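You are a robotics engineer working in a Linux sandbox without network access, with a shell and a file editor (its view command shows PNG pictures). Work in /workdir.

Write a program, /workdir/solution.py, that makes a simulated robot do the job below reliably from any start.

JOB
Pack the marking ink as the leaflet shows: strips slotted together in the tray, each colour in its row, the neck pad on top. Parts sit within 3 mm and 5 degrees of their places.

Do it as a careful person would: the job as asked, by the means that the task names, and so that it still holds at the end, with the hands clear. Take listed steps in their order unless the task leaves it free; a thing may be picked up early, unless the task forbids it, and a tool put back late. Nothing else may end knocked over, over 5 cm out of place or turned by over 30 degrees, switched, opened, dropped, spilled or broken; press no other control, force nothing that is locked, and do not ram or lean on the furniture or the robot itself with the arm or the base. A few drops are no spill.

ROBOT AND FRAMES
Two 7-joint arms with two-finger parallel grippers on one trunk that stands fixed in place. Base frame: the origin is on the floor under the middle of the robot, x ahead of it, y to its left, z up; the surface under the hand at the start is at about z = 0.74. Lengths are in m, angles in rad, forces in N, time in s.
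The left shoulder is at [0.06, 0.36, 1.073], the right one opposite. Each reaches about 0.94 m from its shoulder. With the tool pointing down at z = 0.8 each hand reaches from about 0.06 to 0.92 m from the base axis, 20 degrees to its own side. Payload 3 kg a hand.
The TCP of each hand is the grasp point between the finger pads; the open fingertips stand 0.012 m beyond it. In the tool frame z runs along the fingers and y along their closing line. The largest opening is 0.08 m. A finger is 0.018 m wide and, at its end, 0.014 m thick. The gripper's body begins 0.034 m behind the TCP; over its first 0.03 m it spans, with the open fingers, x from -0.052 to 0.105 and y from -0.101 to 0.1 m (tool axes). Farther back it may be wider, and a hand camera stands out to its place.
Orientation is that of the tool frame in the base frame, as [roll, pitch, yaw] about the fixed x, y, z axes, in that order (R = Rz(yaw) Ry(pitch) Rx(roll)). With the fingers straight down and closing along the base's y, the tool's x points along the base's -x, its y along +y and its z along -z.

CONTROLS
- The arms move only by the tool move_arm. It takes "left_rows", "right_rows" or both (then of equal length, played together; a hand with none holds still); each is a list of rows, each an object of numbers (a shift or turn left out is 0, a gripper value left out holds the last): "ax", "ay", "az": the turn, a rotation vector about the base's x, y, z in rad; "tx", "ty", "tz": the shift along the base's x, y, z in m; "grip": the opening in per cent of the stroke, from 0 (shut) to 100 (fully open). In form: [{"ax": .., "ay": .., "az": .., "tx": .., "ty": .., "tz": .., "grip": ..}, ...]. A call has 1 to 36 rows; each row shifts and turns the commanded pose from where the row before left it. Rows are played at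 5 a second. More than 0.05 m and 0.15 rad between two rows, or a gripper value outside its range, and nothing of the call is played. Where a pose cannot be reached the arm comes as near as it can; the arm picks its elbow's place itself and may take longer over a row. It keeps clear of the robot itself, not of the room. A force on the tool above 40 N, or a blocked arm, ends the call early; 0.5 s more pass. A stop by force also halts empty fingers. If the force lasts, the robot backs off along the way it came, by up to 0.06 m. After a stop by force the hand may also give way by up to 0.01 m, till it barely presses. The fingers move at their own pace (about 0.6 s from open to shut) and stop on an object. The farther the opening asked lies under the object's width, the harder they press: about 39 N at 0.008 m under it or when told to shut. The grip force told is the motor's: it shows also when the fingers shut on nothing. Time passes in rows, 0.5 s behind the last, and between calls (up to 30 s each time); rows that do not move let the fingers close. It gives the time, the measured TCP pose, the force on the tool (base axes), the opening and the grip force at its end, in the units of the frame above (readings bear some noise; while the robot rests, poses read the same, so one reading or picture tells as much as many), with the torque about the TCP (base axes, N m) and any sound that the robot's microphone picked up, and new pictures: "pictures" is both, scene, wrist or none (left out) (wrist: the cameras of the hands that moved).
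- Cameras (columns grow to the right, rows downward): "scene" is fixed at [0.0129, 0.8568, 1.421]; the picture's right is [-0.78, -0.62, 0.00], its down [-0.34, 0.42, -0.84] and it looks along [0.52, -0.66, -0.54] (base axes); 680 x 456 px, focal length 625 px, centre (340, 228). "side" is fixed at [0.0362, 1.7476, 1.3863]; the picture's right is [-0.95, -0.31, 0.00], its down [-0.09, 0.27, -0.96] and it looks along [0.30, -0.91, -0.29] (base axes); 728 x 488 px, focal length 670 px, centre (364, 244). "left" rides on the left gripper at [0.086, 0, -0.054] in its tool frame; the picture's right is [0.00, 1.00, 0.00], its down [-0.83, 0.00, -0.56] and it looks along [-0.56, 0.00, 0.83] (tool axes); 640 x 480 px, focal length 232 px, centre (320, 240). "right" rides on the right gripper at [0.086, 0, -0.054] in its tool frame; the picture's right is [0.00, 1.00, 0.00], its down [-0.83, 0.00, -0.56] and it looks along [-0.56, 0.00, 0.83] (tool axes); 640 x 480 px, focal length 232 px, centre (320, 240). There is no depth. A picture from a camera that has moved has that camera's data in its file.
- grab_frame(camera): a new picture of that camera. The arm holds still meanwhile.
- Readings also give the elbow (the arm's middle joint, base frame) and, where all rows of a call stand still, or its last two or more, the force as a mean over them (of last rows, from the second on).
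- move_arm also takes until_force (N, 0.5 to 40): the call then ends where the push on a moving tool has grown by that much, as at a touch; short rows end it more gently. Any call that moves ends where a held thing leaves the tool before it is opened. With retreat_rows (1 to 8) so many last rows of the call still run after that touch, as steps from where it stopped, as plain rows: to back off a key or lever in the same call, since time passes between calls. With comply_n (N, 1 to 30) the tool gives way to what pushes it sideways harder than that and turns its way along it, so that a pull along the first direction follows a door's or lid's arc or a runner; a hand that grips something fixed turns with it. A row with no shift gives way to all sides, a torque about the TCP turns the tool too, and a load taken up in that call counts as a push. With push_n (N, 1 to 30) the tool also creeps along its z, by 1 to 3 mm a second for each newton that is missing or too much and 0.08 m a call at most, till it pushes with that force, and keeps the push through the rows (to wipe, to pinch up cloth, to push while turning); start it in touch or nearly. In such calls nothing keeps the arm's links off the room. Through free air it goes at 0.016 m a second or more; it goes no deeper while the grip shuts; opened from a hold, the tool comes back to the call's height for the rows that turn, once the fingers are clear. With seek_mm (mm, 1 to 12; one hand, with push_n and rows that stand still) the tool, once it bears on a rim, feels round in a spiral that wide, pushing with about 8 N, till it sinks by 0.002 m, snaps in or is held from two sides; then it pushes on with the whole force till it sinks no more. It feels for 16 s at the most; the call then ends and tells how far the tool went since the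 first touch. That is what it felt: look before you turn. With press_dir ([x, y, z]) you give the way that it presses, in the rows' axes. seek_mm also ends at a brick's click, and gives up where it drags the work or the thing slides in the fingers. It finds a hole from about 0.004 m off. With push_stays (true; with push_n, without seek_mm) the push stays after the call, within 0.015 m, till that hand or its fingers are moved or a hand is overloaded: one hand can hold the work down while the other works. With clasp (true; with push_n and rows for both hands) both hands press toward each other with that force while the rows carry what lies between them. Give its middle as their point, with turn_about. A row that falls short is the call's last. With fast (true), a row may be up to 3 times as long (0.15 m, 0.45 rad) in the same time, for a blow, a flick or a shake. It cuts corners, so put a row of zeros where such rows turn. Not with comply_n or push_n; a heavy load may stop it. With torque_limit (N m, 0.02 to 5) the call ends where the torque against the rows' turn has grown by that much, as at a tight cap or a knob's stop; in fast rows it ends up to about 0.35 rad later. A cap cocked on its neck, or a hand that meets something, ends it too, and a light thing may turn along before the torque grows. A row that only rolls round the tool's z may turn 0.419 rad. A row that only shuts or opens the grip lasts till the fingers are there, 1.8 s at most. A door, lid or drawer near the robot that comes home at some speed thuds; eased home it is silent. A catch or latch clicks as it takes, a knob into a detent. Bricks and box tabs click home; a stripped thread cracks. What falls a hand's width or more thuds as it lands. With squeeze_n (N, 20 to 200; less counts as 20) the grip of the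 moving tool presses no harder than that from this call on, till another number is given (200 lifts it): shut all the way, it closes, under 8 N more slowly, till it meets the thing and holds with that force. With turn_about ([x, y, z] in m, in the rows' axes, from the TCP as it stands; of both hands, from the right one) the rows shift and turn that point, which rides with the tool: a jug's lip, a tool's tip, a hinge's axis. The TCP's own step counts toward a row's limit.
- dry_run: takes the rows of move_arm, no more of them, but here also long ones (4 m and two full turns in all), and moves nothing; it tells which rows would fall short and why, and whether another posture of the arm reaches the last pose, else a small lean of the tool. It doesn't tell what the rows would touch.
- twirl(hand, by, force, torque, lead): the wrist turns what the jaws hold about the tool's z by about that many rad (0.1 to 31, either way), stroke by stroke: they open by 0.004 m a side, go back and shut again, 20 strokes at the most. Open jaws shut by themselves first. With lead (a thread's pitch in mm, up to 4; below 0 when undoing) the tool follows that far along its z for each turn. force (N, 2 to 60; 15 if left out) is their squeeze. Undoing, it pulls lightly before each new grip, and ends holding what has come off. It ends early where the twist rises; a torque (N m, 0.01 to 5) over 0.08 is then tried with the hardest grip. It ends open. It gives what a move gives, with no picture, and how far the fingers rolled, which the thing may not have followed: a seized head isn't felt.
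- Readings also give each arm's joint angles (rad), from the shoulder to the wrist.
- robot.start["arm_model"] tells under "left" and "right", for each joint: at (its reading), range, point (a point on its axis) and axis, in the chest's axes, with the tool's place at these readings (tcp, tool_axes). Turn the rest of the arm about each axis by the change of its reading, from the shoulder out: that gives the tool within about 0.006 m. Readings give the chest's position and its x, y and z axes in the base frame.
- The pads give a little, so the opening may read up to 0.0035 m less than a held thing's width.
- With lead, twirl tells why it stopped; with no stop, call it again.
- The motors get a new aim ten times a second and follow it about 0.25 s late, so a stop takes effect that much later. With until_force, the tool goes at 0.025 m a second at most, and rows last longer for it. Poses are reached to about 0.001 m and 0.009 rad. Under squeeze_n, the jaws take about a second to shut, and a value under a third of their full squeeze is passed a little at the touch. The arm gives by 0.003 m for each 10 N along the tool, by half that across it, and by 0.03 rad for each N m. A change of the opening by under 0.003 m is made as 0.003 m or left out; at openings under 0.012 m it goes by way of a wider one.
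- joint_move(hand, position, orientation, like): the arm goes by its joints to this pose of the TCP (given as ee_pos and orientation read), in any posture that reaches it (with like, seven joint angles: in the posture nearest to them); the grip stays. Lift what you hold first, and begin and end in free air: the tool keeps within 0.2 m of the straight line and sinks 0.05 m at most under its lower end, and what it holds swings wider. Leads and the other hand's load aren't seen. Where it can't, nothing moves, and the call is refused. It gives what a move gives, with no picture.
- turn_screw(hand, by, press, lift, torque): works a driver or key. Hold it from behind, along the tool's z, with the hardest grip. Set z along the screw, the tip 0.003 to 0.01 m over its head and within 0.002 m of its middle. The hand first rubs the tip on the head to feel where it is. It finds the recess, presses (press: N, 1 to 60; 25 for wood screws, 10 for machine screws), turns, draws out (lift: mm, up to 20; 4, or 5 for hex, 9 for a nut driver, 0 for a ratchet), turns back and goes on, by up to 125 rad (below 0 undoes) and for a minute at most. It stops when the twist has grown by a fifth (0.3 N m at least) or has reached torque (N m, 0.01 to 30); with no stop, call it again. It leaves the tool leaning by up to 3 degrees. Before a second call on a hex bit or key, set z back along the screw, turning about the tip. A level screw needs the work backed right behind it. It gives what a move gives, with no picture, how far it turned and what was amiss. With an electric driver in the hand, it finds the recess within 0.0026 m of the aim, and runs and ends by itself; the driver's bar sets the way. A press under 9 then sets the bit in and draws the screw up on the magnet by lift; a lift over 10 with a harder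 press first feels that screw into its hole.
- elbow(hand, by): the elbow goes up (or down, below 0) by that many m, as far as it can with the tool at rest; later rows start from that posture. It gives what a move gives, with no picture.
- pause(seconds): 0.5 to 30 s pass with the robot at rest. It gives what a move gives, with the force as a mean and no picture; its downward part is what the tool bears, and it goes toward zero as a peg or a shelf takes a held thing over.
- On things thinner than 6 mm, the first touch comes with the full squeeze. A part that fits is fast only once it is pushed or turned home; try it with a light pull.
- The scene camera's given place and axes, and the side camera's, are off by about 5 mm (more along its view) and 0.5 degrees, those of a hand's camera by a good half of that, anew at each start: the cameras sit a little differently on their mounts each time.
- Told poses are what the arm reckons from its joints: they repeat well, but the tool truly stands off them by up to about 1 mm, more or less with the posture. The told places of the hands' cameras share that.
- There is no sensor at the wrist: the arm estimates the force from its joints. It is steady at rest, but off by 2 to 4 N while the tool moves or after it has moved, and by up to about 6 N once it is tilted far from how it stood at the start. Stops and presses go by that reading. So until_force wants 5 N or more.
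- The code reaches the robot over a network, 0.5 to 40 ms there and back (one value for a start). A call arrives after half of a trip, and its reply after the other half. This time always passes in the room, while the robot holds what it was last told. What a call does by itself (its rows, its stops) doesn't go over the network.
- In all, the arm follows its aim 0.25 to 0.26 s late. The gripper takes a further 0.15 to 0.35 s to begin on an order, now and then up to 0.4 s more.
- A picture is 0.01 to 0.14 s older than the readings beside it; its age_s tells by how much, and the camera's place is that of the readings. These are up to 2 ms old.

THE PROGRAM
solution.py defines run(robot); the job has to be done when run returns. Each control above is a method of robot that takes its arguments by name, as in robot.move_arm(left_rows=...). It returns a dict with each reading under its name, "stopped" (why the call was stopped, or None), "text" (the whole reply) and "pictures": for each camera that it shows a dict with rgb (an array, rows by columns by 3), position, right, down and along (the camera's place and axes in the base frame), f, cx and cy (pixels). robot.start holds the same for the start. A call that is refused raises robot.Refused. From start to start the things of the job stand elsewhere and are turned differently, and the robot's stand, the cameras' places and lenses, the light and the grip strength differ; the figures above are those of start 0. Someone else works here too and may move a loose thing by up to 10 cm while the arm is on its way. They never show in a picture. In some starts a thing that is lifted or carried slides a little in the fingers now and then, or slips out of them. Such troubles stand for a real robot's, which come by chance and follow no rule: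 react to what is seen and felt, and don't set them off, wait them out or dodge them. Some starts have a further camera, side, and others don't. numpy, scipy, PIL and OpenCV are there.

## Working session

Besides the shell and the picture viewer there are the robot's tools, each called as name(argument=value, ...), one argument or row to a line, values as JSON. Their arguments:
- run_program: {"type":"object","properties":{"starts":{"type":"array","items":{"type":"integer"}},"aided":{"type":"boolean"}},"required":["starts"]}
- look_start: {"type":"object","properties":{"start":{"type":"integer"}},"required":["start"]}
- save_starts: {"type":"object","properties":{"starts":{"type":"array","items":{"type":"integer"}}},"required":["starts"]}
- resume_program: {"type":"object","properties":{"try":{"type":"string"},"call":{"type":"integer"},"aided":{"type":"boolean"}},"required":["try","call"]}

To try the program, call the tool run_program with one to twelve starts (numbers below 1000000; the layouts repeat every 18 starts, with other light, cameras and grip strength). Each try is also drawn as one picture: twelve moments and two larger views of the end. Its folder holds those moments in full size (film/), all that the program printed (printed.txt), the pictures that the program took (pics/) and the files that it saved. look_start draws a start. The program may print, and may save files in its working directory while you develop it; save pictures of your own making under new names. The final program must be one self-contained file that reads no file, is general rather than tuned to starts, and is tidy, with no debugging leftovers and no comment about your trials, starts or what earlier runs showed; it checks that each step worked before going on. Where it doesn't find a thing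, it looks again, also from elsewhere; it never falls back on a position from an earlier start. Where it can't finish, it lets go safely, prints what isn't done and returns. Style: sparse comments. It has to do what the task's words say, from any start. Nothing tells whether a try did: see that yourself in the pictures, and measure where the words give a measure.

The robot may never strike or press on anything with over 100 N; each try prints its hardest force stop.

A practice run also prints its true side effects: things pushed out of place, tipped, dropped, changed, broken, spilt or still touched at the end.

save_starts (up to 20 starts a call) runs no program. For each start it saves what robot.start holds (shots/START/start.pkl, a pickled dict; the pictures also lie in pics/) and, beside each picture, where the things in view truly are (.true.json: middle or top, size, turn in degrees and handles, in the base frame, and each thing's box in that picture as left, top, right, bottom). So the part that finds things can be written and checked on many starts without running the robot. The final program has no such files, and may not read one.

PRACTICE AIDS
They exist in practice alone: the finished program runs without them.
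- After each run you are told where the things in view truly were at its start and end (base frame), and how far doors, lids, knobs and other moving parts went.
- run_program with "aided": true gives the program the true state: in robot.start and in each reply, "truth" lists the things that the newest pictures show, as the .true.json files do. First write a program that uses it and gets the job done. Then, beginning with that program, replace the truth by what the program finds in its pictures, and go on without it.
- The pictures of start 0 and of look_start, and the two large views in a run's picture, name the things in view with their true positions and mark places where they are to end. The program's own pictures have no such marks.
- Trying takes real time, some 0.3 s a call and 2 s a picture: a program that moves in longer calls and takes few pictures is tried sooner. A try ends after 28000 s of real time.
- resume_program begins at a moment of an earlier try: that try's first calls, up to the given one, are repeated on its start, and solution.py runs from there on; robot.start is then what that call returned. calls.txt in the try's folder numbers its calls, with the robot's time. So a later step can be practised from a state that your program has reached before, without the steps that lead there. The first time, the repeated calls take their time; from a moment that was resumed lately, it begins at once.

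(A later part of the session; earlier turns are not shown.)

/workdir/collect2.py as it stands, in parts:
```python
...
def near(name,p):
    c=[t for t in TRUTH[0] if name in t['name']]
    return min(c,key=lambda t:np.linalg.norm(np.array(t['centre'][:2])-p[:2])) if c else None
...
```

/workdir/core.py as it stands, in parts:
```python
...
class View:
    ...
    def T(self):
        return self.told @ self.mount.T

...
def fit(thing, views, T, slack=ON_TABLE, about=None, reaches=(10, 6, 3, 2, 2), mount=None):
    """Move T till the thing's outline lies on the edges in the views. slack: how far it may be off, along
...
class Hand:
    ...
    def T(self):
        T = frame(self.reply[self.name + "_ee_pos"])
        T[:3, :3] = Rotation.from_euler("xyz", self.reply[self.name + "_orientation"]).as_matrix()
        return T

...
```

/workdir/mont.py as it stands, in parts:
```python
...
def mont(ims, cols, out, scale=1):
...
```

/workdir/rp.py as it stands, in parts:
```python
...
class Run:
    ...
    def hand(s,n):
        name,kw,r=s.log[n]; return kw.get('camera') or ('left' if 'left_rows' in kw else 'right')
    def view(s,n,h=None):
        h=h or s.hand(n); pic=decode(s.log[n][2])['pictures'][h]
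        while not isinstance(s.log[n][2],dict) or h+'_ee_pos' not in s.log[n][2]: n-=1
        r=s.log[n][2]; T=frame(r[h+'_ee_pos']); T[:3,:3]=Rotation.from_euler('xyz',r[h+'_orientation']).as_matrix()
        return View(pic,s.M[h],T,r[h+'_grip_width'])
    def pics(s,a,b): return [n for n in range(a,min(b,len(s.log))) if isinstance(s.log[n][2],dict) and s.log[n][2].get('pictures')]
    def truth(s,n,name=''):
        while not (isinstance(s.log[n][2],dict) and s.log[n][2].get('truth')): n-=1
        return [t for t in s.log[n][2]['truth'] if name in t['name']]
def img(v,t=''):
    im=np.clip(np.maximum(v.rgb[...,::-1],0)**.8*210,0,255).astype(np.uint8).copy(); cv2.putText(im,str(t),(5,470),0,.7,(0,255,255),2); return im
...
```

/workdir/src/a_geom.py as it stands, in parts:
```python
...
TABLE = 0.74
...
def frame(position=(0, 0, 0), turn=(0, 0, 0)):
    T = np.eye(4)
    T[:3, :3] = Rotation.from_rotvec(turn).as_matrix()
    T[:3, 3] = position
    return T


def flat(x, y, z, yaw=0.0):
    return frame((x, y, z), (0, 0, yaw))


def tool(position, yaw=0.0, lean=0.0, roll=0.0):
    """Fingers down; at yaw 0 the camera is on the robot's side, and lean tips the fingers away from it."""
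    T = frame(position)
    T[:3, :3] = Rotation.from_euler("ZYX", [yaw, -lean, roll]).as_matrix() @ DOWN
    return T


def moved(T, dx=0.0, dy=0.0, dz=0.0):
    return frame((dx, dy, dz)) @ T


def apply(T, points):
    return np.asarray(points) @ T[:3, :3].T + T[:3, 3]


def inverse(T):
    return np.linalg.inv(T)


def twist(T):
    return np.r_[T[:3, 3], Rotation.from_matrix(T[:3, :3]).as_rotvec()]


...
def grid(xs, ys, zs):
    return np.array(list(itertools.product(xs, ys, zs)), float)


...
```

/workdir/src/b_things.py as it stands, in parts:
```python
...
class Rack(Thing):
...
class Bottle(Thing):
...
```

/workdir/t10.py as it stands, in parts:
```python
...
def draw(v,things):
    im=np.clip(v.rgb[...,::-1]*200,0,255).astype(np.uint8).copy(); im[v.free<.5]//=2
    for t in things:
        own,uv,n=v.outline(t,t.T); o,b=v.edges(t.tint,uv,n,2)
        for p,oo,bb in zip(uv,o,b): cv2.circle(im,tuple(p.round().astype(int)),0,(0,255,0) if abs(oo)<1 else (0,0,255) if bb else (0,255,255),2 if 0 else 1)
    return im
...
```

```bash
cd /workdir && cat mont.py && cat > t20.py <<'E'
from rp import *
ims=[]
R=Run('008_start13'); v=R.view(184); b=Bottle('green',flat(.4337,-.2211,TABLE)); m=fit(b,[v],b.T); print(m.hits,m.total,m.share,m.clash,m.T[:3,3]); ims.append(draw(v,[b])); print(R.truth(184,'green'))
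R=Run('008_start12'); v=R.view(120); b=Bottle('blue',flat(.7647,-.1214,TABLE)); m=fit(b,[v],b.T); print(m.hits,m.total,m.share,m.clash,m.T[:3,3]); ims.append(draw(v,[b])); print(R.truth(120,'blue'))
R=Run('008_start3'); v=R.view(31); b=Rack(); b.T=flat(.7162,.2643,TABLE,np.radians(-101.1)); print(R.truth(31,'strip')); 
b.strips.pop(list(b.strips)[4]); m=fit(b,[v],b.T); print(m.hits,m.total,m.share,m.clash,m.T[:3,3]); ims.append(draw(v,[b]))
ims.append(draw(R.view(29),[b]))
mont(ims,2,'v/a.png',1.4)
E
python t20.py
```

```text
import sys, cv2, numpy as np
def mont(ims, cols, out, scale=1):
    ims=[cv2.imread(i) if isinstance(i,str) else i for i in ims]
    h=max(i.shape[0] for i in ims); w=max(i.shape[1] for i in ims)
    rows=(len(ims)+cols-1)//cols
    W=np.zeros((rows*h,cols*w,3),np.uint8)
    for k,i in enumerate(ims):
        W[(k//cols)*h:(k//cols)*h+i.shape[0],(k%cols)*w:(k%cols)*w+i.shape[1]]=i
    if scale!=1: W=cv2.resize(W,None,fx=scale,fy=scale,interpolation=cv2.INTER_CUBIC if scale>1 else cv2.INTER_AREA)
    cv2.imwrite(out,W)
if __name__=='__main__':
    mont(sys.argv[3:],int(sys.argv[2]),sys.argv[1])
47 142 0.33098591549295775 0.020833333333333332 [ 0.43356431 -0.22133273  0.74      ]
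[{'name': 'green marking ink bottle', 'centre': [0.433, -0.221, 0.788], 'size': [0.04, 0.04, 0.096], 'yaw': -43.0, 'tilt': 0, 'foot_top_z': [0.74, 0.836]}]
37 54 0.6851851851851852 0.3018867924528302 [ 0.76484101 -0.12133284  0.74      ]
[{'name': 'blue marking ink bottle', 'centre': [0.765, -0.122, 0.788], 'size': [0.04, 0.04, 0.096], 'yaw': -18.0, 'tilt': 0, 'foot_top_z': [0.74, 0.836]}, {'name': 'blue marking ink bottle', 'centre': [0.66, 0.174, 0.792], 'size': [0.04, 0.04, 0.096], 'yaw': -71.0, 'tilt': 0, 'foot_top_z': [0.744, 0.84]}, {'name': 'blue marking ink bottle', 'centre': [0.621, 0.2, 0.792], 'size': [0.04, 0.04, 0.096], 'yaw': 29.0, 'tilt': 0, 'foot_top_z': [0.744, 0.84]}]
[{'name': 'long strip', 'centre': [0.756, 0.256, 0.785], 'size': [0.183, 0.003, 0.066], 'yaw': -101.0, 'tilt': 0, 'foot_top_z': [0.752, 0.818]}, {'name': 'long strip', 'centre': [0.724, 0.007, 0.777], 'size': [0.183, 0.003, 0.066], 'yaw': -88.0, 'tilt': 0, 'foot_top_z': [0.744, 0.81]}, {'name': 'short strip', 'centre': [0.638, 0.278, 0.785], 'size': [0.136, 0.003, 0.066], 'yaw': -101.0, 'tilt': 0, 'foot_top_z': [0.752, 0.818]}, {'name': 'short strip', 'centre': [0.677, 0.271, 0.785], 'size': [0.136, 0.003, 0.066], 'yaw': -101.0, 'tilt': 0, 'foot_top_z': [0.752, 0.818]}, {'name': 'short strip', 'centre': [0.716, 0.263, 0.785], 'size': [0.136, 0.003, 0.066], 'yaw': -101.0, 'tilt': 0, 'foot_top_z': [0.752, 0.818]}]
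257 747 0.34404283801874164 0.12286689419795221 [0.71533697 0.26426334 0.74      ]
```

View /workdir/v/a.png

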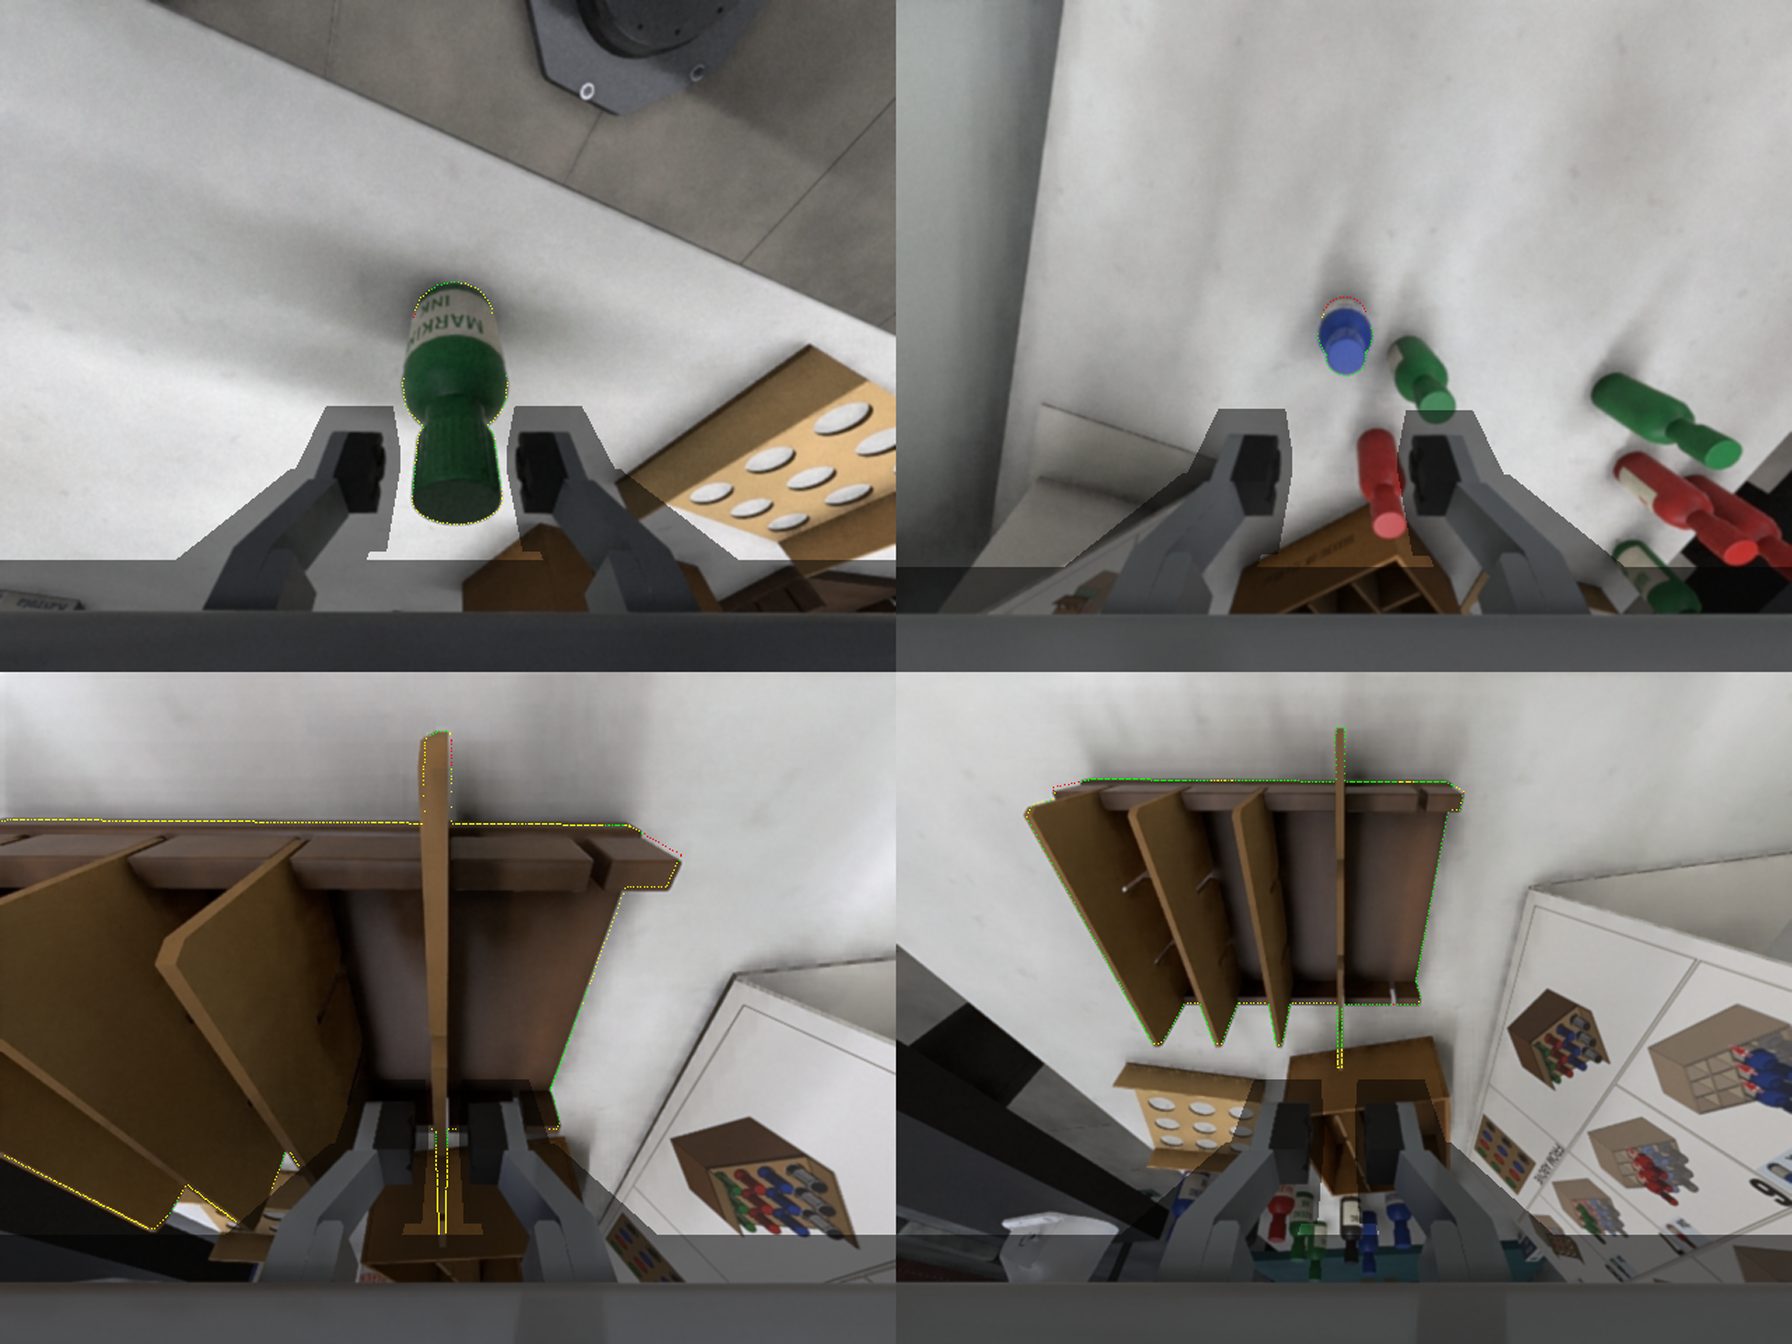

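```bash
cd /workdir && cat > t21.py <<'E'
from rp import *
import sys,glob
for d in sorted(glob.glob('runs/00[678]_start*')):
    d=d[5:]
    try: R=Run(d)
    except Exception as e: print(d,e); continue
    known=None; out=[]; grips=0; tg=0
    for n,(name,kw,r) in enumerate(R.log):
        if not isinstance(r,dict): continue
        rows=kw.get('left_rows') or kw.get('right_rows') or []
        if name=='move_arm' and len(rows)==1 and rows[0].get('grip')==0: grips+=1; tg=r['clock']
        if 'left the tool' in (r.get('stopped') or ''):
            h=R.hand(n); out.append(f"SLIP n{n} grip#{grips} dt{r['clock']-tg:.1f} t{r['clock']:.0f} at{r[h+'_ee_pos']} w{r[h+'_grip_width']}")
        if not r.get('truth') or not (r.get('pictures')): continue
        if known is None: known=[dict(t) for t in r['truth']]; tray=[t for t in known if 'tray' in t['name']]; continue
        for t in r['truth']:
            c=np.array(t['centre']); same=[k for k in known if k['name']==t['name']]
            if not same: known.append(dict(t)); continue
            dd=min(np.linalg.norm(c-k['centre']) for k in same)
            tc=[k for k in known if 'tray' in k['name']][-1]['centre']
            if dd>.008:
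                known.append(dict(t))
                if c[2]<.79 and (np.linalg.norm(c[:2]-tc[:2])>.1 or 'tray' in t['name']): out.append(f"n{n} {t['name'][:9]} d{dd:.3f} {t['centre']} tilt{t['tilt']}")
    print(d,grips,'; '.join(out)[:420])
E
python t21.py
```

```text
Traceback (most recent call last):
  File "/workdir/t21.py", line 8, in <module>
    for n,(name,kw,r) in enumerate(R.log):
          ^^^^^^^^^^^
ValueError: too many values to unpack (expected 3)
```

```bash
cd /workdir && sed -i "s/00\[678\]_start/00[78]_start/" t21.py && python t21.py; cat start0/*.txt 2>/dev/null | head; ls start0 start0/pics
```

```text
007_start0 19 SLIP n73 grip#6 dt1.2 t172 at[0.5405, -0.024, 0.9415] w0.0
007_start4 18 
008_start1 8 SLIP n83 grip#7 dt1.9 t186 at[0.6375, -0.0768, 0.942] w0.0; n83 black mar d0.074 [0.682, -0.168, 0.76] tilt90
008_start10 12 n111 black mar d0.115 [0.599, -0.06, 0.788] tilt0; SLIP n149 grip#12 dt3.3 t340 at[0.5988, -0.0589, 0.9418] w0.0; n149 blue mark d0.116 [0.645, -0.018, 0.76] tilt90
008_start11 18 
008_start12 13 SLIP n174 grip#13 dt1.1 t393 at[0.4326, -0.0906, 0.9359] w0.0
008_start13 18 
008_start2 14 n98 black mar d0.035 [0.479, -0.04, 0.788] tilt0
008_start3 19 SLIP n126 grip#10 dt1.3 t277 at[0.6829, -0.388, 0.9418] w0.0; n126 blue mark d0.014 [0.678, -0.383, 0.788] tilt0
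008_start5 14 SLIP n171 grip#14 dt1.8 t362 at[0.4568, -0.3193, 0.9425] w0.0; n171 red marki d0.075 [0.375, -0.321, 0.76] tilt90
008_start6 5 n52 bottle tr d0.010 [0.592, 0.038, 0.775] tilt0; n68 bottle tr d0.111 [0.641, -0.062, 0.775] tilt0; n69 bottle tr d0.104 [0.664, -0.163, 0.775] tilt0; n69 black mar d0.095 [0.625, -0.275, 0.788] tilt0; n69 blue mark d0.024 [0.705, -0.272, 0.788] tilt0; n70 bottle tr d0.102 [0.653, -0.264, 0.775] tilt0; n70 black mar d0.093 [0.573, -0.352, 0.788] tilt0; n70 red marki d0.068 [0.534, -0.297, 0.788] tilt0; n71 bottle tr
008_start7 14 SLIP n145 grip#13 dt2.0 t314 at[0.5659, 0.0148, 0.9415] w0.0; n145 red marki d0.041 [0.53, -0.097, 0.76] tilt90
008_start8 18 
008_start9 18 
start0:
pics

start0/pics:
000_left.json
000_left.png
000_right.json
000_right.png
000_scene.json
000_scene.png
000_side.json
000_side.png
```

```bash
cd /workdir && grep -n -E "RELAY|choose None|TROUBLE" runs/008_start2/dbg.txt | head; grep -E "^(9[0-9]|10[0-3]) " runs/008_start2/dbg.txt | cut -c1-150; for s in 1 2 3 5 7 8 9 10 11 12 13; do grep -E "locate neck pad" runs/008_start$s/dbg.txt | sed -n '1p;$p' | awk '{printf "%s ", $6}'; grep -E "locate strip rack" runs/008_start$s/dbg.txt | sed -n '1p;$p' | awk '{printf "%s ", $6}'; echo; done; grep -E "neck pad" runs/008_start3/dbg.txt | tail -5; python - <<'E'
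from rp import *
R=Run('008_start3'); ns=R.pics(len(R.log)-14,len(R.log)); print(ns)
mont([img(R.view(n),n) for n in ns[-4:]],2,'v/a.png')
E
```

```text
72:87 186s choose None
79:98 210s relay RELAY
134:159 332s choose None
135:159 332s choose None
136:159 332s choose None
137:159 332s choose None
138:159 332s choose None
139:159 332s choose None
140:159 332s choose None
141:159 332s choose None
90 194s locate black bottle (0.7638,-0.2151,0.7400,0.2) s0.94 c0.06 h58
92 197s feel 0.0 F[0.7, -0.6, 1.5]
92 197s locate black bottle (0.7627,-0.2154,0.7400,-2.7) s0.71 c0.03 h92
94 202s check_grasp s0.78 c0.02 h47 [0.6 -0.2 0.3 3.2 -10.2 0.0] w23.0 true [0.8 -0.2 -0.2] tilt 0
96 207s feel 2.8 F[-0.3, 0.1, 2.2]
98 210s relay RELAY
100 213s choose == left black bottle lean -0.00 x 0.000 pick 0.493 put 0.661
101 217s locate black bottle (0.4794,-0.0399,0.7400,37.4) s0.74 c0.23 h48
103 220s feel 0.0 F[0.1, 2.1, 1.7]
103 220s locate black bottle (0.4792,-0.0406,0.7400,39.3) s0.66 c0.03 h101
(0.3309,0.1409,0.7400,80.6) (0.3307,0.1413,0.7400,80.6) (0.4453,0.4199,0.7400,-99.1) (0.4444,0.4189,0.7400,-99.4) 
(0.5293,0.1909,0.7400,3.3) (0.5288,0.1913,0.7400,3.6) (0.7364,0.3808,0.7400,-85.0) (0.7359,0.3804,0.7400,-84.7) 
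(0.5295,0.0079,0.7400,67.1) (0.5290,0.0081,0.7400,67.1) (0.7173,0.2645,0.7400,-100.8) (0.7157,0.2653,0.7400,-101.1) 
(0.4873,0.0690,0.7400,90.7) (0.4866,0.0694,0.7400,90.2) (0.6607,0.2975,0.7400,-67.4) (0.6615,0.2990,0.7400,112.7) 
(0.3574,0.2093,0.7400,91.1) (0.3569,0.2105,0.7400,90.7) (0.5242,0.4167,0.7400,-83.4) (0.5240,0.4160,0.7400,-83.6) 
(0.3597,0.0533,0.7400,90.4) (0.3593,0.0525,0.7400,90.3) (0.4101,0.2572,0.7400,-85.0) (0.4107,0.2565,0.7400,-85.6) 
(0.3320,0.0997,0.7400,81.8) (0.3315,0.1005,0.7400,81.7) (0.4927,0.3277,0.7400,-67.5) (0.4914,0.3298,0.7400,-68.1) 
(0.5652,0.0983,0.7400,79.9) (0.5606,0.1034,0.7400,79.1) (0.6762,0.3453,0.7400,-115.8) (0.6734,0.3446,0.7400,64.5) 
(0.4324,0.2235,0.7400,98.8) (0.4313,0.2231,0.7400,98.7) (0.4905,0.4439,0.7400,-88.8) (0.4894,0.4428,0.7400,-88.7) 
(0.4267,0.1628,0.7400,94.2) (0.4268,0.1620,0.7400,94.2) (0.5961,0.4159,0.7400,-124.9) (0.5959,0.4160,0.7400,-124.8) 
(0.4630,0.0491,0.7400,83.7) (0.4626,0.0487,0.7400,83.7) (0.6663,0.2754,0.7400,-83.2) (0.6679,0.2759,0.7400,-82.3) 
134 292s locate neck pad (0.5284,0.0085,0.7400,67.1) s0.80 c0.00 h750
216 456s choose == right neck pad lean -0.00 x 0.095 pick 0.426 put 0.636
217 459s locate neck pad (0.5290,0.0090,0.7400,67.0) s0.77 c0.01 h306
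219 462s locate neck pad (0.5290,0.0081,0.7400,67.1) s0.71 c0.00 h226
225 473s seated neck pad False
[215, 217, 219, 221, 225]
```

View /workdir/v/a.png

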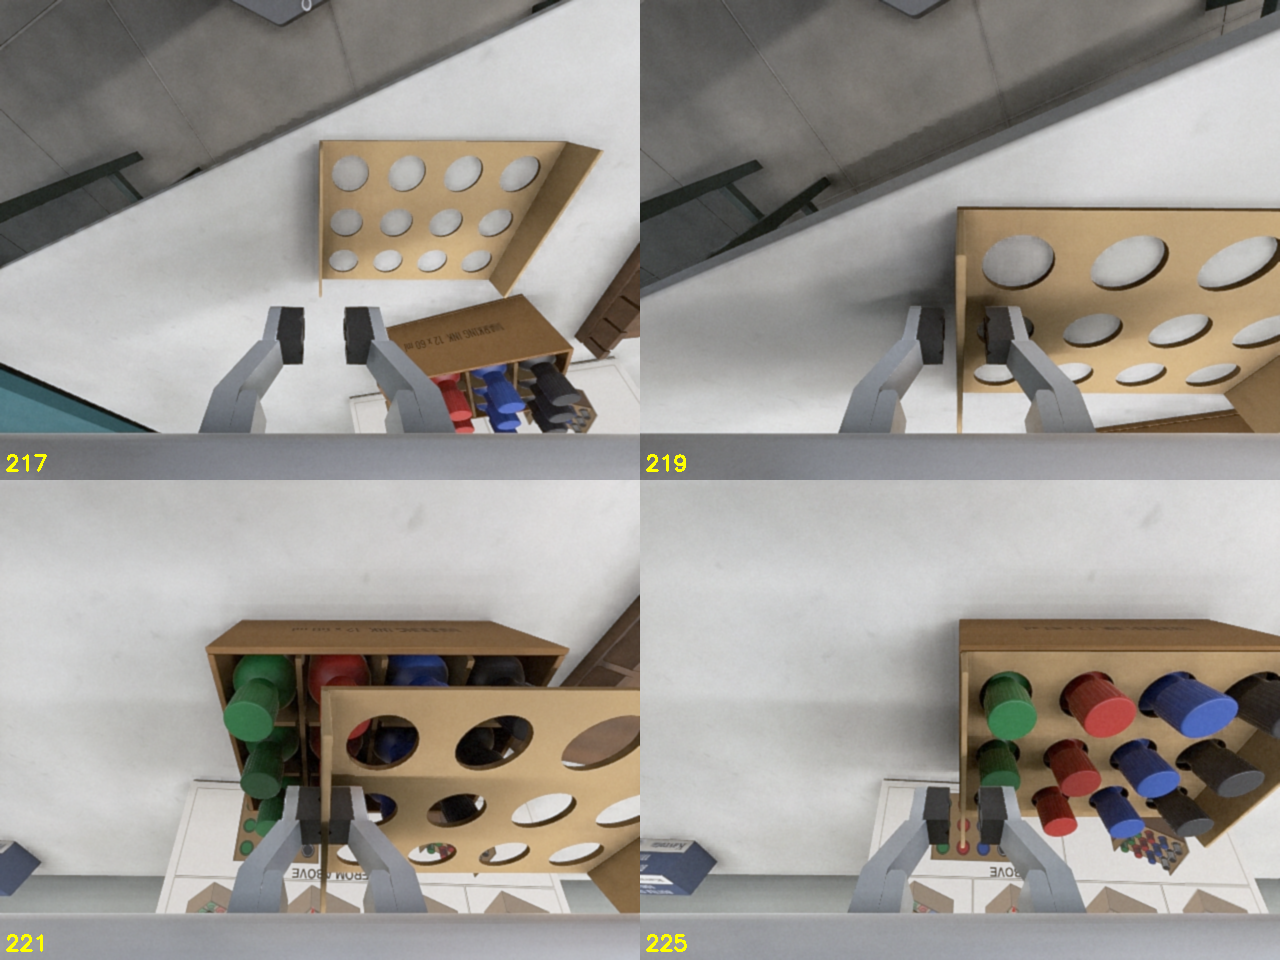

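```bash
cd /workdir && cat > t22.py <<'E'
from rp import *
import sys,glob
np.set_printoptions(precision=1,suppress=True,linewidth=200)
E={'long':[],'short':[],'bottle':[]}
for d in sorted(glob.glob('runs/'+sys.argv[1]+'_start*')):
    d=d[5:]; R=Run(d); line=d+' '
    for n,(name,kw,r) in enumerate(R.log):
        if name=='move_arm' and 'until_force' in kw and 'pictures' not in kw and isinstance(R.log[n-1][2],dict):
            p=R.log[n-1][2]; h=R.hand(n); tr=p.get('truth')
            if not tr or p[h+'_grip_width']>.03 or p[h+'_grip_width']<.0005: continue
            tray=[t for t in tr if 'tray' in t['name']]
            held=[t for t in tr if t['centre'][2]>.83]
            if not tray or not held: continue
            t=held[0]; T=flat(*tray[0]['centre'],np.radians(tray[0]['yaw'])); q=apply(inverse(T),t['centre'])[:2]*1000
            if np.abs(q).max()>100: continue
            k='long' if 'long' in t['name'] else 'short' if 'short' in t['name'] else 'bottle'
            gx={'long':[0],'short':[-47,0,47],'bottle':[-70.5,-23.5,23.5,70.5]}[k]; gy={'long':[-23.5,23.5],'short':[0],'bottle':[-47,0,47]}[k]
            e=np.array([min((q[0]-g for g in gx),key=abs),min((q[1]-g for g in gy),key=abs)])
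            if k=='short': e=e[::-1]
            E[k].append(e)
            if k!='bottle' or np.abs(e).max()>2.5: line+=f'{k[0]}{n}{e} '
    print(line[:200])
for k,e in E.items(): e=np.array(e); print(k,len(e),'rms',np.sqrt((e**2).mean(0)),'max',np.abs(e).max(0))
E
python t22.py '00[78]'; grep -E "^(3[0-9]|4[0-6]) " runs/008_start6/dbg.txt | cut -c1-140
```

```text
007_start0 l25[-0.2 -0.3] l35[1.6 0.2] s45[-0.1 -0.3] s55[-1.9 -1.2] s65[-1.8 -0.9] 
007_start4 l25[ 0.5 -0.7] l35[-0.1  0.7] s45[ 0.8 -0.3] s57[2.  0.2] s68[ 0.3 -0.6] 
008_start1 l25[ 0.2 -1.4] l35[ 0.1 -0.9] s45[-0.1 -0.5] s55[-0.9 -0.3] s65[ 0.5 -0.4] 
008_start10 l25[-0.3 -0.7] l35[0.3 0.7] s45[-2.5  0.4] s55[-1.3  0.4] s78[0.4 0. ] 
008_start11 l25[ 1.2 -0.4] l35[1.8 0.5] s45[-1.6  0. ] s55[-2.  0.] s65[-1.2  0. ] 
008_start12 l25[-1.8 -0.6] l35[ 0.4 -2.7] s45[-2.   0.2] s55[-0.3  1.4] s65[1.1 0.4] 
008_start13 l25[ 1.5 -0.5] l35[ 0.6 -0.3] s45[ 1.9 -0.3] s55[ 0.9 -1.1] s65[ 1.8 -0.9] 
008_start2 l25[0.8 0.4] l35[0.3 0.5] s45[ 1.3 -0. ] s55[1.  0.1] s65[ 0.6 -0.9] 
008_start3 l25[-0.6  0.5] l47[0.2 0.5] s57[-2.6 -0.1] s67[-1. -0.] s77[1.8 1. ] 
008_start5 l25[-0.6 -0.3] l35[-0.4  0.4] s45[-1.9  0.1] s55[-1.1  0.9] s77[-3.1  0.4] s80[-1.2  0.6] 
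008_start6 l25[1.4 0.5] l35[1.6 0.5] s45[ 4.2 -0.1] s48[3.4 0.9] s51[ 7.4 -0.3] s54[10.4  0.6] s72[-57.   18.1] s92[ 1.3 -1.7] s95[ 1.3 -1.7] s98[ 0.6 -3. ] s101[ 2.3 -1.5] s102[ 1.6 -2.7] 
008_start7 l25[-0.1 -0.2] l35[-0.6 -0.6] s45[-1.6  0.4] s55[-1.4  0. ] s65[-1.2 -0.3] 
008_start8 l25[-0.4  0.4] l35[ 0.4 -0.4] s45[ 1.9 -0.1] s56[ 1.1 -0.9] s66[-0.7 -1.8] b96[-2.7  1.4] 
008_start9 l31[0.2 0.8] l41[1.6 0.5] s51[-1.3  0.6] s61[0. 0.] s71[-0.5  0.7] 
long 28 rms [0.9 0.8] max [1.8 2.7]
short 50 rms [8.4 2.7] max [57.  18.1]
bottle 108 rms [0.9 0.9] max [2.7 2.4]
31 72s feel 0.0 F[0.1, 2.2, 0.4]
31 72s locate strip rack (0.4644,0.2709,0.7400,-88.4) s0.79 c0.00 h355
33 76s check_grasp strip w2.6 true [-1.0 -0.4 0.3] tilt 0
33 76s locate tray (0.5828,0.0392,0.7400,-91.4) s0.73 c0.00 h227
35 81s feel 2.9 F[-0.1, 0.6, 1.1]
37 84s locate tray (0.5835,0.0381,0.7400,-91.5) s0.76 c0.00 h233
37 84s seated long strip True
38 84s choose == left short strip lean -0.00 x 0.000 pick 0.292 put 0.508
39 86s locate strip rack (0.4644,0.2719,0.7400,-88.7) s0.77 c0.04 h396
41 89s feel 0.0 F[0.1, 1.0, 0.9]
41 89s locate strip rack (0.4643,0.2712,0.7400,-88.6) s0.66 c0.08 h414
43 94s check_grasp strip w2.2 true [-2.0 0.4 -0.5] tilt 0
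43 94s locate tray (0.5841,0.0380,0.7400,-91.2) s0.99 c0.00 h345
45 97s feel 65.6 F[0.6, 0.3, 0.2]
46 98s check_grasp strip w2.2 true [-3.2 0.2 -0.3] tilt 4
46 98s locate tray (0.5841,0.0382,0.7400,-91.6) s0.99 c0.01 h342
```

```bash
cd /workdir && cat > t23.py <<'E'
from rp import *
import sys
np.set_printoptions(precision=1,suppress=True,linewidth=200)
R=Run(sys.argv[1]); C={}
def TT(r,h):
    T=frame(r[h+'_ee_pos']); T[:3,:3]=Rotation.from_euler('xyz',r[h+'_orientation']).as_matrix(); return T
for h in ('left','right'): C[h]=TT(R.log[0][2],h)
for n,(name,kw,r) in enumerate(R.log):
    if name!='move_arm': continue
    h=R.hand(n)
    for row in kw[h+'_rows']:
        g=lambda *k:[row.get(a,0) for a in k]
        C[h][:3,3]+=g('tx','ty','tz'); C[h][:3,:3]=Rotation.from_rotvec(g('ax','ay','az')).as_matrix()@C[h][:3,:3]
    T=TT(r,h)
    if r['stopped']: C[h][2,3]=T[2,3]
    if int(sys.argv[2])<=n<=int(sys.argv[3]): print(n,h,len(kw[h+'_rows']),'F' if 'until_force' in kw else '',(T[:3,3]-C[h][:3,3])*1000,twist(T@inverse(C[h]))[3:]*1000,T[:3,3]*1000,bool(r['stopped']))
E
python t23.py 008_start6 28 45; python t23.py 008_start13 150 175
```

```text
29 left 7  [ 0.7 -0.3 -0.7] [ 1.9 -3.7 -2.3] [544.8 272.7 915.3] False
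30 left 3  [ 0.8 -0.1 -0.3] [ 4.3 -3.5 -3.5] [544.3 274.1 843.8] False
31 left 2 F [ 1.1 -0.1 -0.6] [ 5.1 -3.4 -4. ] [544.6 274.1 813.6] False
32 left 1  [ 1.1 -0.1 -0.6] [ 5.1 -3.4 -4. ] [544.6 274.1 813.6] False
33 left 12  [ 0.7 -0.6 -0.9] [-3.2 -7.6 -3.1] [606.3  38.1 914.9] False
34 left 2  [ 0.9  0.1 -0.1] [-4.  -8.3 -3.7] [606.4  38.9 879.8] False
35 left 3 F [ 1.6 -0.9  0. ] [-2.8 -7.1 -2.1] [607.1  37.8 805.5] True
36 left 1  [ 1.5 -0.9  0. ] [-2.8 -7.1 -2.1] [607.   37.8 805.5] False
37 left 4  [ 1.3 -0.6 -0.4] [-2.8 -9.1 -2.1] [606.8  38.1 915.2] False
39 left 9  [ 2.1 -0.8  0.5] [-3.8 -8.  -5.3] [425.6 269.2 916.6] False
40 left 3  [ 1.9 -0.7  0.5] [-5.4 -8.3 -2.6] [425.1 270.6 844.5] False
41 left 2 F [ 2.5 -1.1 -0.1] [-6.2 -8.7 -2.6] [425.6 270.3 813.8] False
42 left 1  [ 2.2 -1.1 -0.1] [-5.2 -7.5 -1.6] [425.3 270.3 813.8] False
43 left 18  [ 2.6 -0.9 -0.4] [ 7.5 -2.6 -2.7] [586.7  84.6 915.3] False
44 left 2  [ 2.2 -0.8 -0.2] [ 7.6 -3.6 -4.7] [586.5  84.7 879.6] False
45 left 3 F [ 3.3 -0.8  0. ] [  6.4 -15.8  -6. ] [587.5  84.8 868.4] True
150 right 4  [-1.9  0.1 -0. ] [ 4.3  3.1 10.6] [676.3 -11.9 941.9] False
152 right 5  [-2.1 -0.1 -0.6] [1.7 6.1 8.3] [802.7 -48.4 941.4] False
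153 right 4  [-1.5 -0.  -0.9] [ 3.2  2.  13.3] [803.8 -48.4 857.2] False
154 right 2 F [-1.7 -0.3 -0.6] [ 5.1  3.3 14.6] [803.6 -48.6 827.7] False
155 right 1  [-1.7 -0.4 -0.6] [ 5.1  3.3 14.6] [803.6 -48.7 827.7] False
156 right 8  [-2.  -0.5 -0.3] [6.  2.2 9.6] [722.9 -16.9 941.7] False
157 right 2  [-2.  -0.  -0.8] [6.9 2.3 9.4] [722.8 -16.2 905.2] False
158 right 3 F [-1.4 -0.2  0. ] [7.7 2.4 9.4] [723.4 -16.3 831.6] True
159 right 1  [-1.4 -0.2  0. ] [7.7 2.4 9.4] [723.4 -16.3 831.6] False
160 right 4  [-1.7 -0.8 -0.4] [7.7 2.4 9.4] [723.1 -16.9 941.3] False
162 right 12  [-1.7 -1.1 -1.2] [ 5.6 -4.1  6.9] [ 664.8 -446.9  940.9] False
163 right 4  [-1.4 -0.8 -0.8] [ 4.  -2.1  6.3] [ 665.7 -446.4  857.5] False
164 right 2 F [-0.8 -0.9 -0.5] [ 3.7 -2.1  5.9] [ 666.2 -446.4  827.9] False
165 right 1  [-1.3 -0.9 -0.6] [ 3.7 -2.1 10.9] [ 665.7 -446.4  827.8] False
166 right 15  [-1.8  0.1 -1. ] [10.6  1.3 12.4] [625.3 -52.8 941.2] False
167 right 2  [-1.3 -0.6 -1.1] [11.7  1.2 12.9] [626.4 -53.2 905.2] False
168 right 3 F [-0.9 -0.8  0. ] [12.8  1.  13.7] [626.7 -53.3 832. ] True
169 right 1  [-0.9 -0.9  0. ] [12.8  1.  13.7] [626.7 -53.4 832. ] False
170 right 4  [-1.2 -0.7  0. ] [13.4  0.2 13.7] [626.4 -53.2 941.8] False
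172 right 13  [-1.  -1.7 -0.5] [ 7.3 -8.5 13.6] [ 433.2 -472.8  941.5] False
173 right 4  [-1.  -1.4 -0.6] [  5.2 -11.9  12.7] [ 433.6 -472.5  857.5] False
174 right 2 F [-1.2 -1.1 -0.7] [  5.  -12.9  13. ] [ 433.3 -472.1  827.5] False
175 right 1  [-1.2 -0.9 -0.6] [ 9.4 -9.  15. ] [ 433.3 -471.9  827.6] False
```

```bash
cd /workdir && for d in runs/00[78]_start*; do echo -n "${d:5} "; grep "check_grasp strip" $d/dbg.txt | head -6 | sed -E 's/.*true \[([^ ]+) ([^ ]+) ([^]]+)\].*/\1,\2,\3/' | tr '\n' '|'; echo; done; python - <<'E'
from rp import *
R=Run('008_start6'); R2=Run('008_start10'); R3=Run('008_start3')
ims=[img(R.view(n),n) for n in (39,41,43)]+[img(R2.view(n),n) for n in (39,41,43)]
mont([i[:420,120:520] for i in ims],3,'v/a.png',1.5)
E
```

```text
007_start0 -1.0,0.0,-0.1|-1.2,-0.6,-0.2|-1.3,-0.1,0.1|-2.0,-0.4,-0.0|-1.1,0.2,0.2|
007_start4 -0.2,-0.4,0.2|1.7,-0.1,4.7|-0.2,0.0,0.2|-1.5,0.2,-0.5|-0.9,0.6,-0.7|
008_start1 -0.6,-0.4,-0.0|-1.2,0.3,2.7|-0.1,0.0,0.3|-0.8,0.1,-0.1|-1.0,0.1,0.5|
008_start10 -0.9,0.5,0.3|-0.4,-0.1,0.2|-2.0,0.0,-0.0|-0.9,0.3,0.8|-1.2,-0.2,0.3|
008_start11 -0.9,-0.5,0.3|-1.1,-0.6,-0.1|-1.5,-0.1,0.1|-1.9,-0.5,-0.1|-1.9,-0.3,-0.3|
008_start12 -2.4,0.3,0.5|-0.0,-0.5,0.2|-0.6,1.4,-0.0|-0.8,0.6,0.1|-0.6,0.9,0.0|
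008_start13 -0.1,-0.1,0.2|-0.6,0.9,0.6|-1.6,0.4,-0.2|-1.6,0.6,-0.6|-1.4,0.5,-1.0|
008_start2 -1.0,0.1,-0.5|-0.6,0.3,-0.1|-1.1,0.0,-0.1|-0.8,0.1,-0.3|-0.7,0.2,-0.3|
008_start3 -2.4,-0.4,0.1|-1.3,-0.1,0.2|-1.8,-0.2,-0.2|-1.3,-0.0,-0.2|-1.7,-0.2,-0.6|
008_start5 -2.5,0.2,0.1|-2.4,-0.5,0.1|-1.5,-1.2,-0.0|-0.8,-0.7,-0.3|-1.6,-1.4,-0.2|-2.1,-1.1,-0.2|
008_start6 -1.4,0.1,0.3|-1.0,-0.4,0.3|-2.0,0.4,-0.5|-3.2,0.2,-0.3|-6.5,-0.0,-0.8|-9.1,0.6,-1.8|
008_start7 -1.0,0.7,0.0|-1.3,0.7,-0.1|-0.4,-0.1,-0.4|0.2,0.5,0.2|0.3,1.4,0.1|
008_start8 -1.8,0.2,0.4|-1.8,0.1,-0.6|-1.6,0.7,0.2|-0.4,0.7,-0.0|-0.1,0.2,-0.2|
008_start9 -1.4,0.4,-0.2|-1.0,-0.4,0.5|-0.9,0.2,-0.2|-1.6,-0.1,-0.5|-0.9,0.2,-0.3|
```

View /workdir/v/a.png

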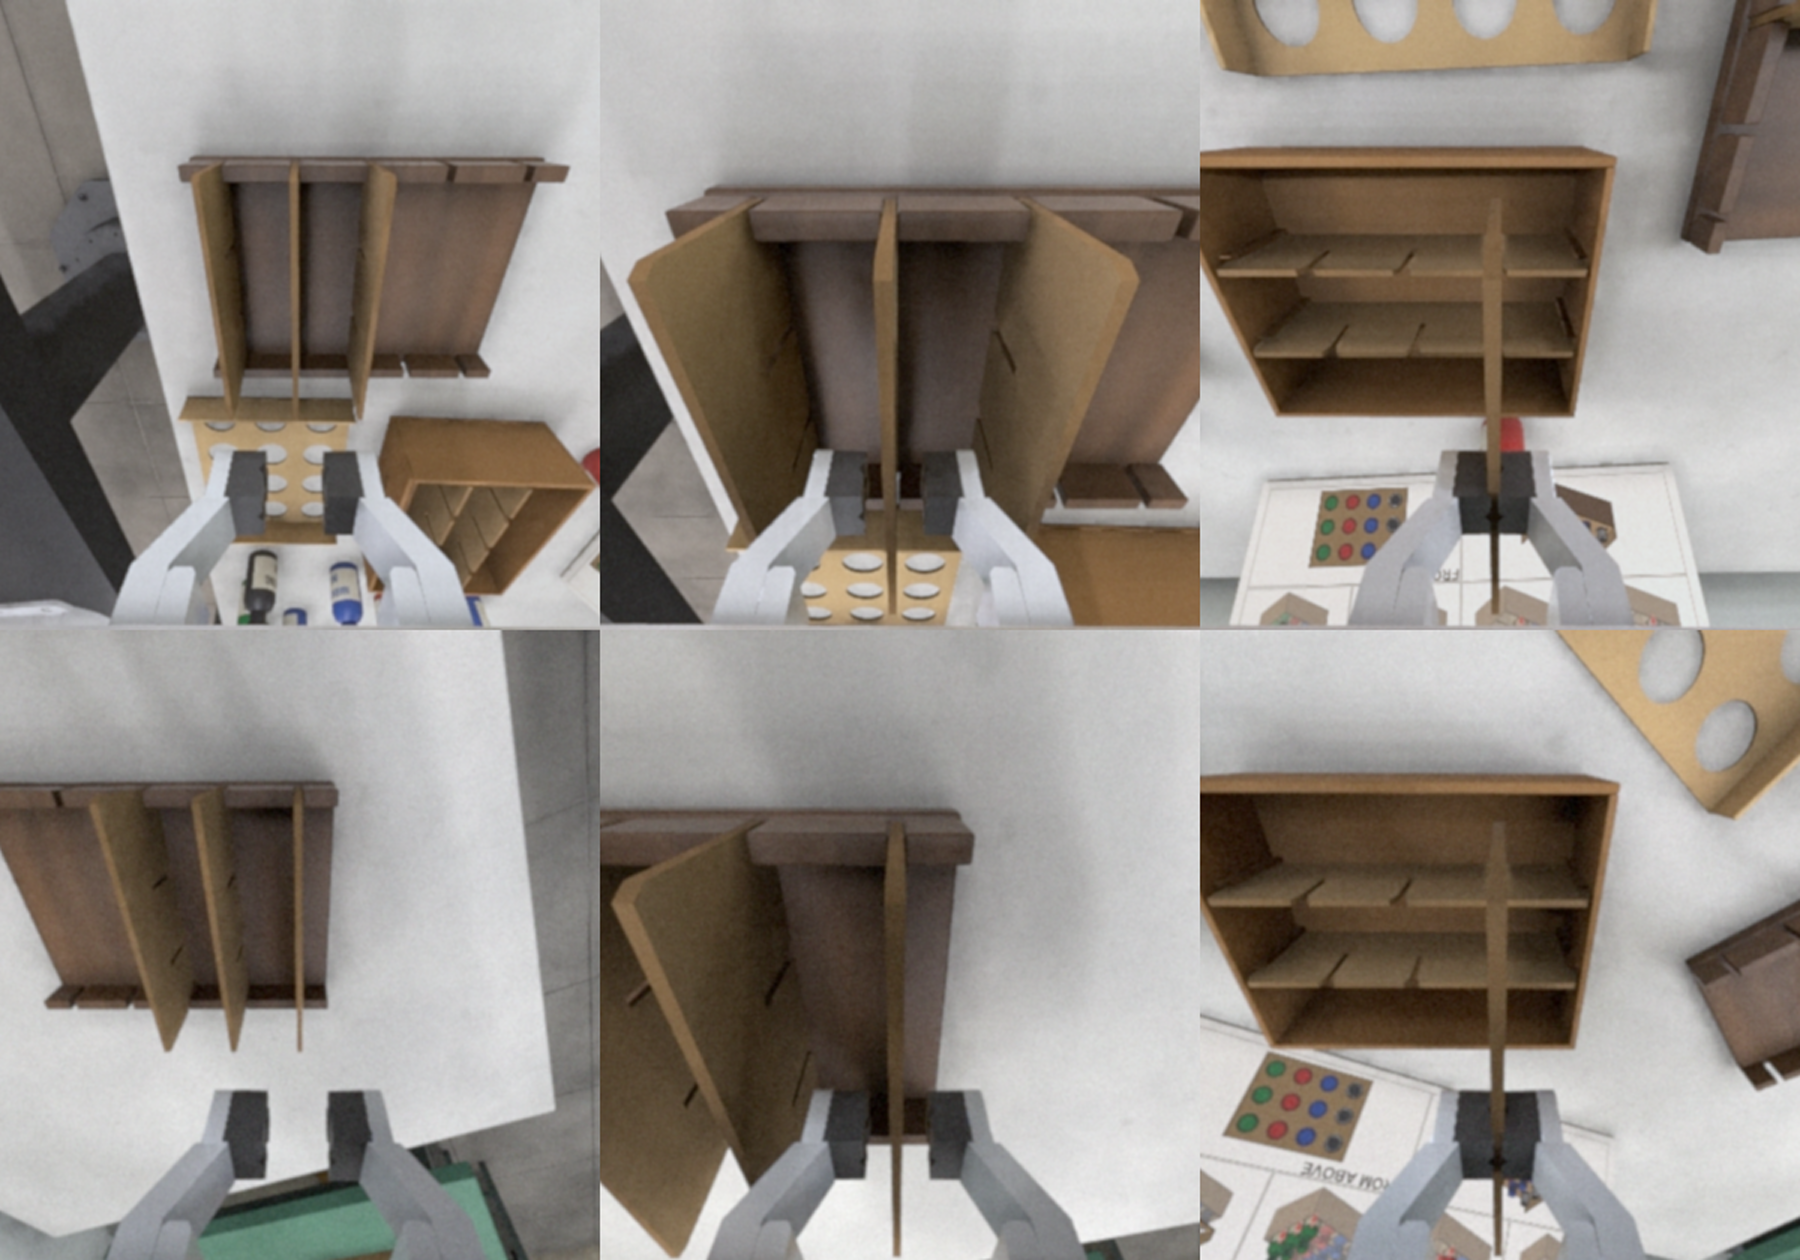

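```bash
cd /workdir && cat > t24.py <<'E'
from rp import *
import glob
from scipy.optimize import least_squares
np.set_printoptions(precision=2,suppress=True,linewidth=200)
data=[]
for d in sorted(glob.glob('runs/008_start*')):
    R=Run(d[5:])
    for m in list(re.finditer(r'^(\d+) \d+s locate strip rack \((.*?),(.*?),.*?,(.*?)\) s',R.txt,re.M))[1:9]:
        n=int(m[1]); 
        if not R.log[n][2].get('pictures') or R.log[n][0]!='move_arm' or R.view(n).tool[2,3]>1: continue
        T=flat(float(m[2]),float(m[3]),TABLE,np.radians(float(m[4])))
        st=[np.array(t['centre']) for t in R.truth(n,'strip')]
        rk=Rack(); off=[]
        for s,at in list(rk.strips.items()):
            c=apply(T@at,[0,0,.033]); near=[x for x in st if np.linalg.norm(x-c)<.008]
            if not near: rk.strips.pop(s)
            else: off.append(near[0]-c)
        if off: data.append((R.view(n),rk,T,moved(T,*np.mean(off,0)*(1,1,0))))
print(len(data))
def ev(bw,bh,ro,rh,bl=.1):
    Rack.stand=[grid((-bw,bw),(-bl,bl),(0,bh))]+[grid((s*.058,s*ro),(-bl,bl),(0,rh)) for s in (-1,1)]
    out=[]
    for v,rk,T,Tt in data:
        m=fit(rk,[v],T,reaches=(6,3,2)); out.append((m.share,m.clash,(Tt[:3,3]-m.T[:3,3])@v.tool[:3,0]*1000,v.tool[2,3]>.88))
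    o=np.array(out); hi=o[:,3]>0
    print(bw,bh,ro,rh,bl,'hover',o[hi,:3].mean(0),o[hi,2].std().round(2),'grasp',o[~hi,:3].mean(0),o[~hi,2].std().round(2),flush=True)
ev(.0685,.012,.0685,.032)
ev(.07,.012,.067,.032)
ev(.07,.012,.0685,.032)
ev(.071,.012,.067,.032)
ev(.072,.012,.067,.032)
ev(.07,.012,.066,.032)
ev(.07,.012,.064,.032)
E
python t24.py
```

```text
93
0.0685 0.012 0.0685 0.032 0.1 hover [ 0.74  0.04 -1.08] 0.67 grasp [ 0.65  0.06 -0.2 ] 0.74
0.07 0.012 0.067 0.032 0.1 hover [0.7  0.03 0.4 ] 0.67 grasp [0.54 0.07 0.83] 0.99
0.07 0.012 0.0685 0.032 0.1 hover [0.8  0.03 0.43] 0.66 grasp [0.54 0.08 0.81] 1.0
0.071 0.012 0.067 0.032 0.1 hover [0.76 0.03 1.42] 0.67 grasp [0.5  0.11 1.23] 1.34
0.072 0.012 0.067 0.032 0.1 hover [0.77 0.03 2.39] 0.67 grasp [0.42 0.22 0.81] 1.6
0.07 0.012 0.066 0.032 0.1 hover [0.69 0.03 0.39] 0.67 grasp [0.54 0.07 0.75] 1.03
0.07 0.012 0.064 0.032 0.1 hover [0.69 0.03 0.38] 0.67 grasp [0.53 0.07 0.72] 1.02
```

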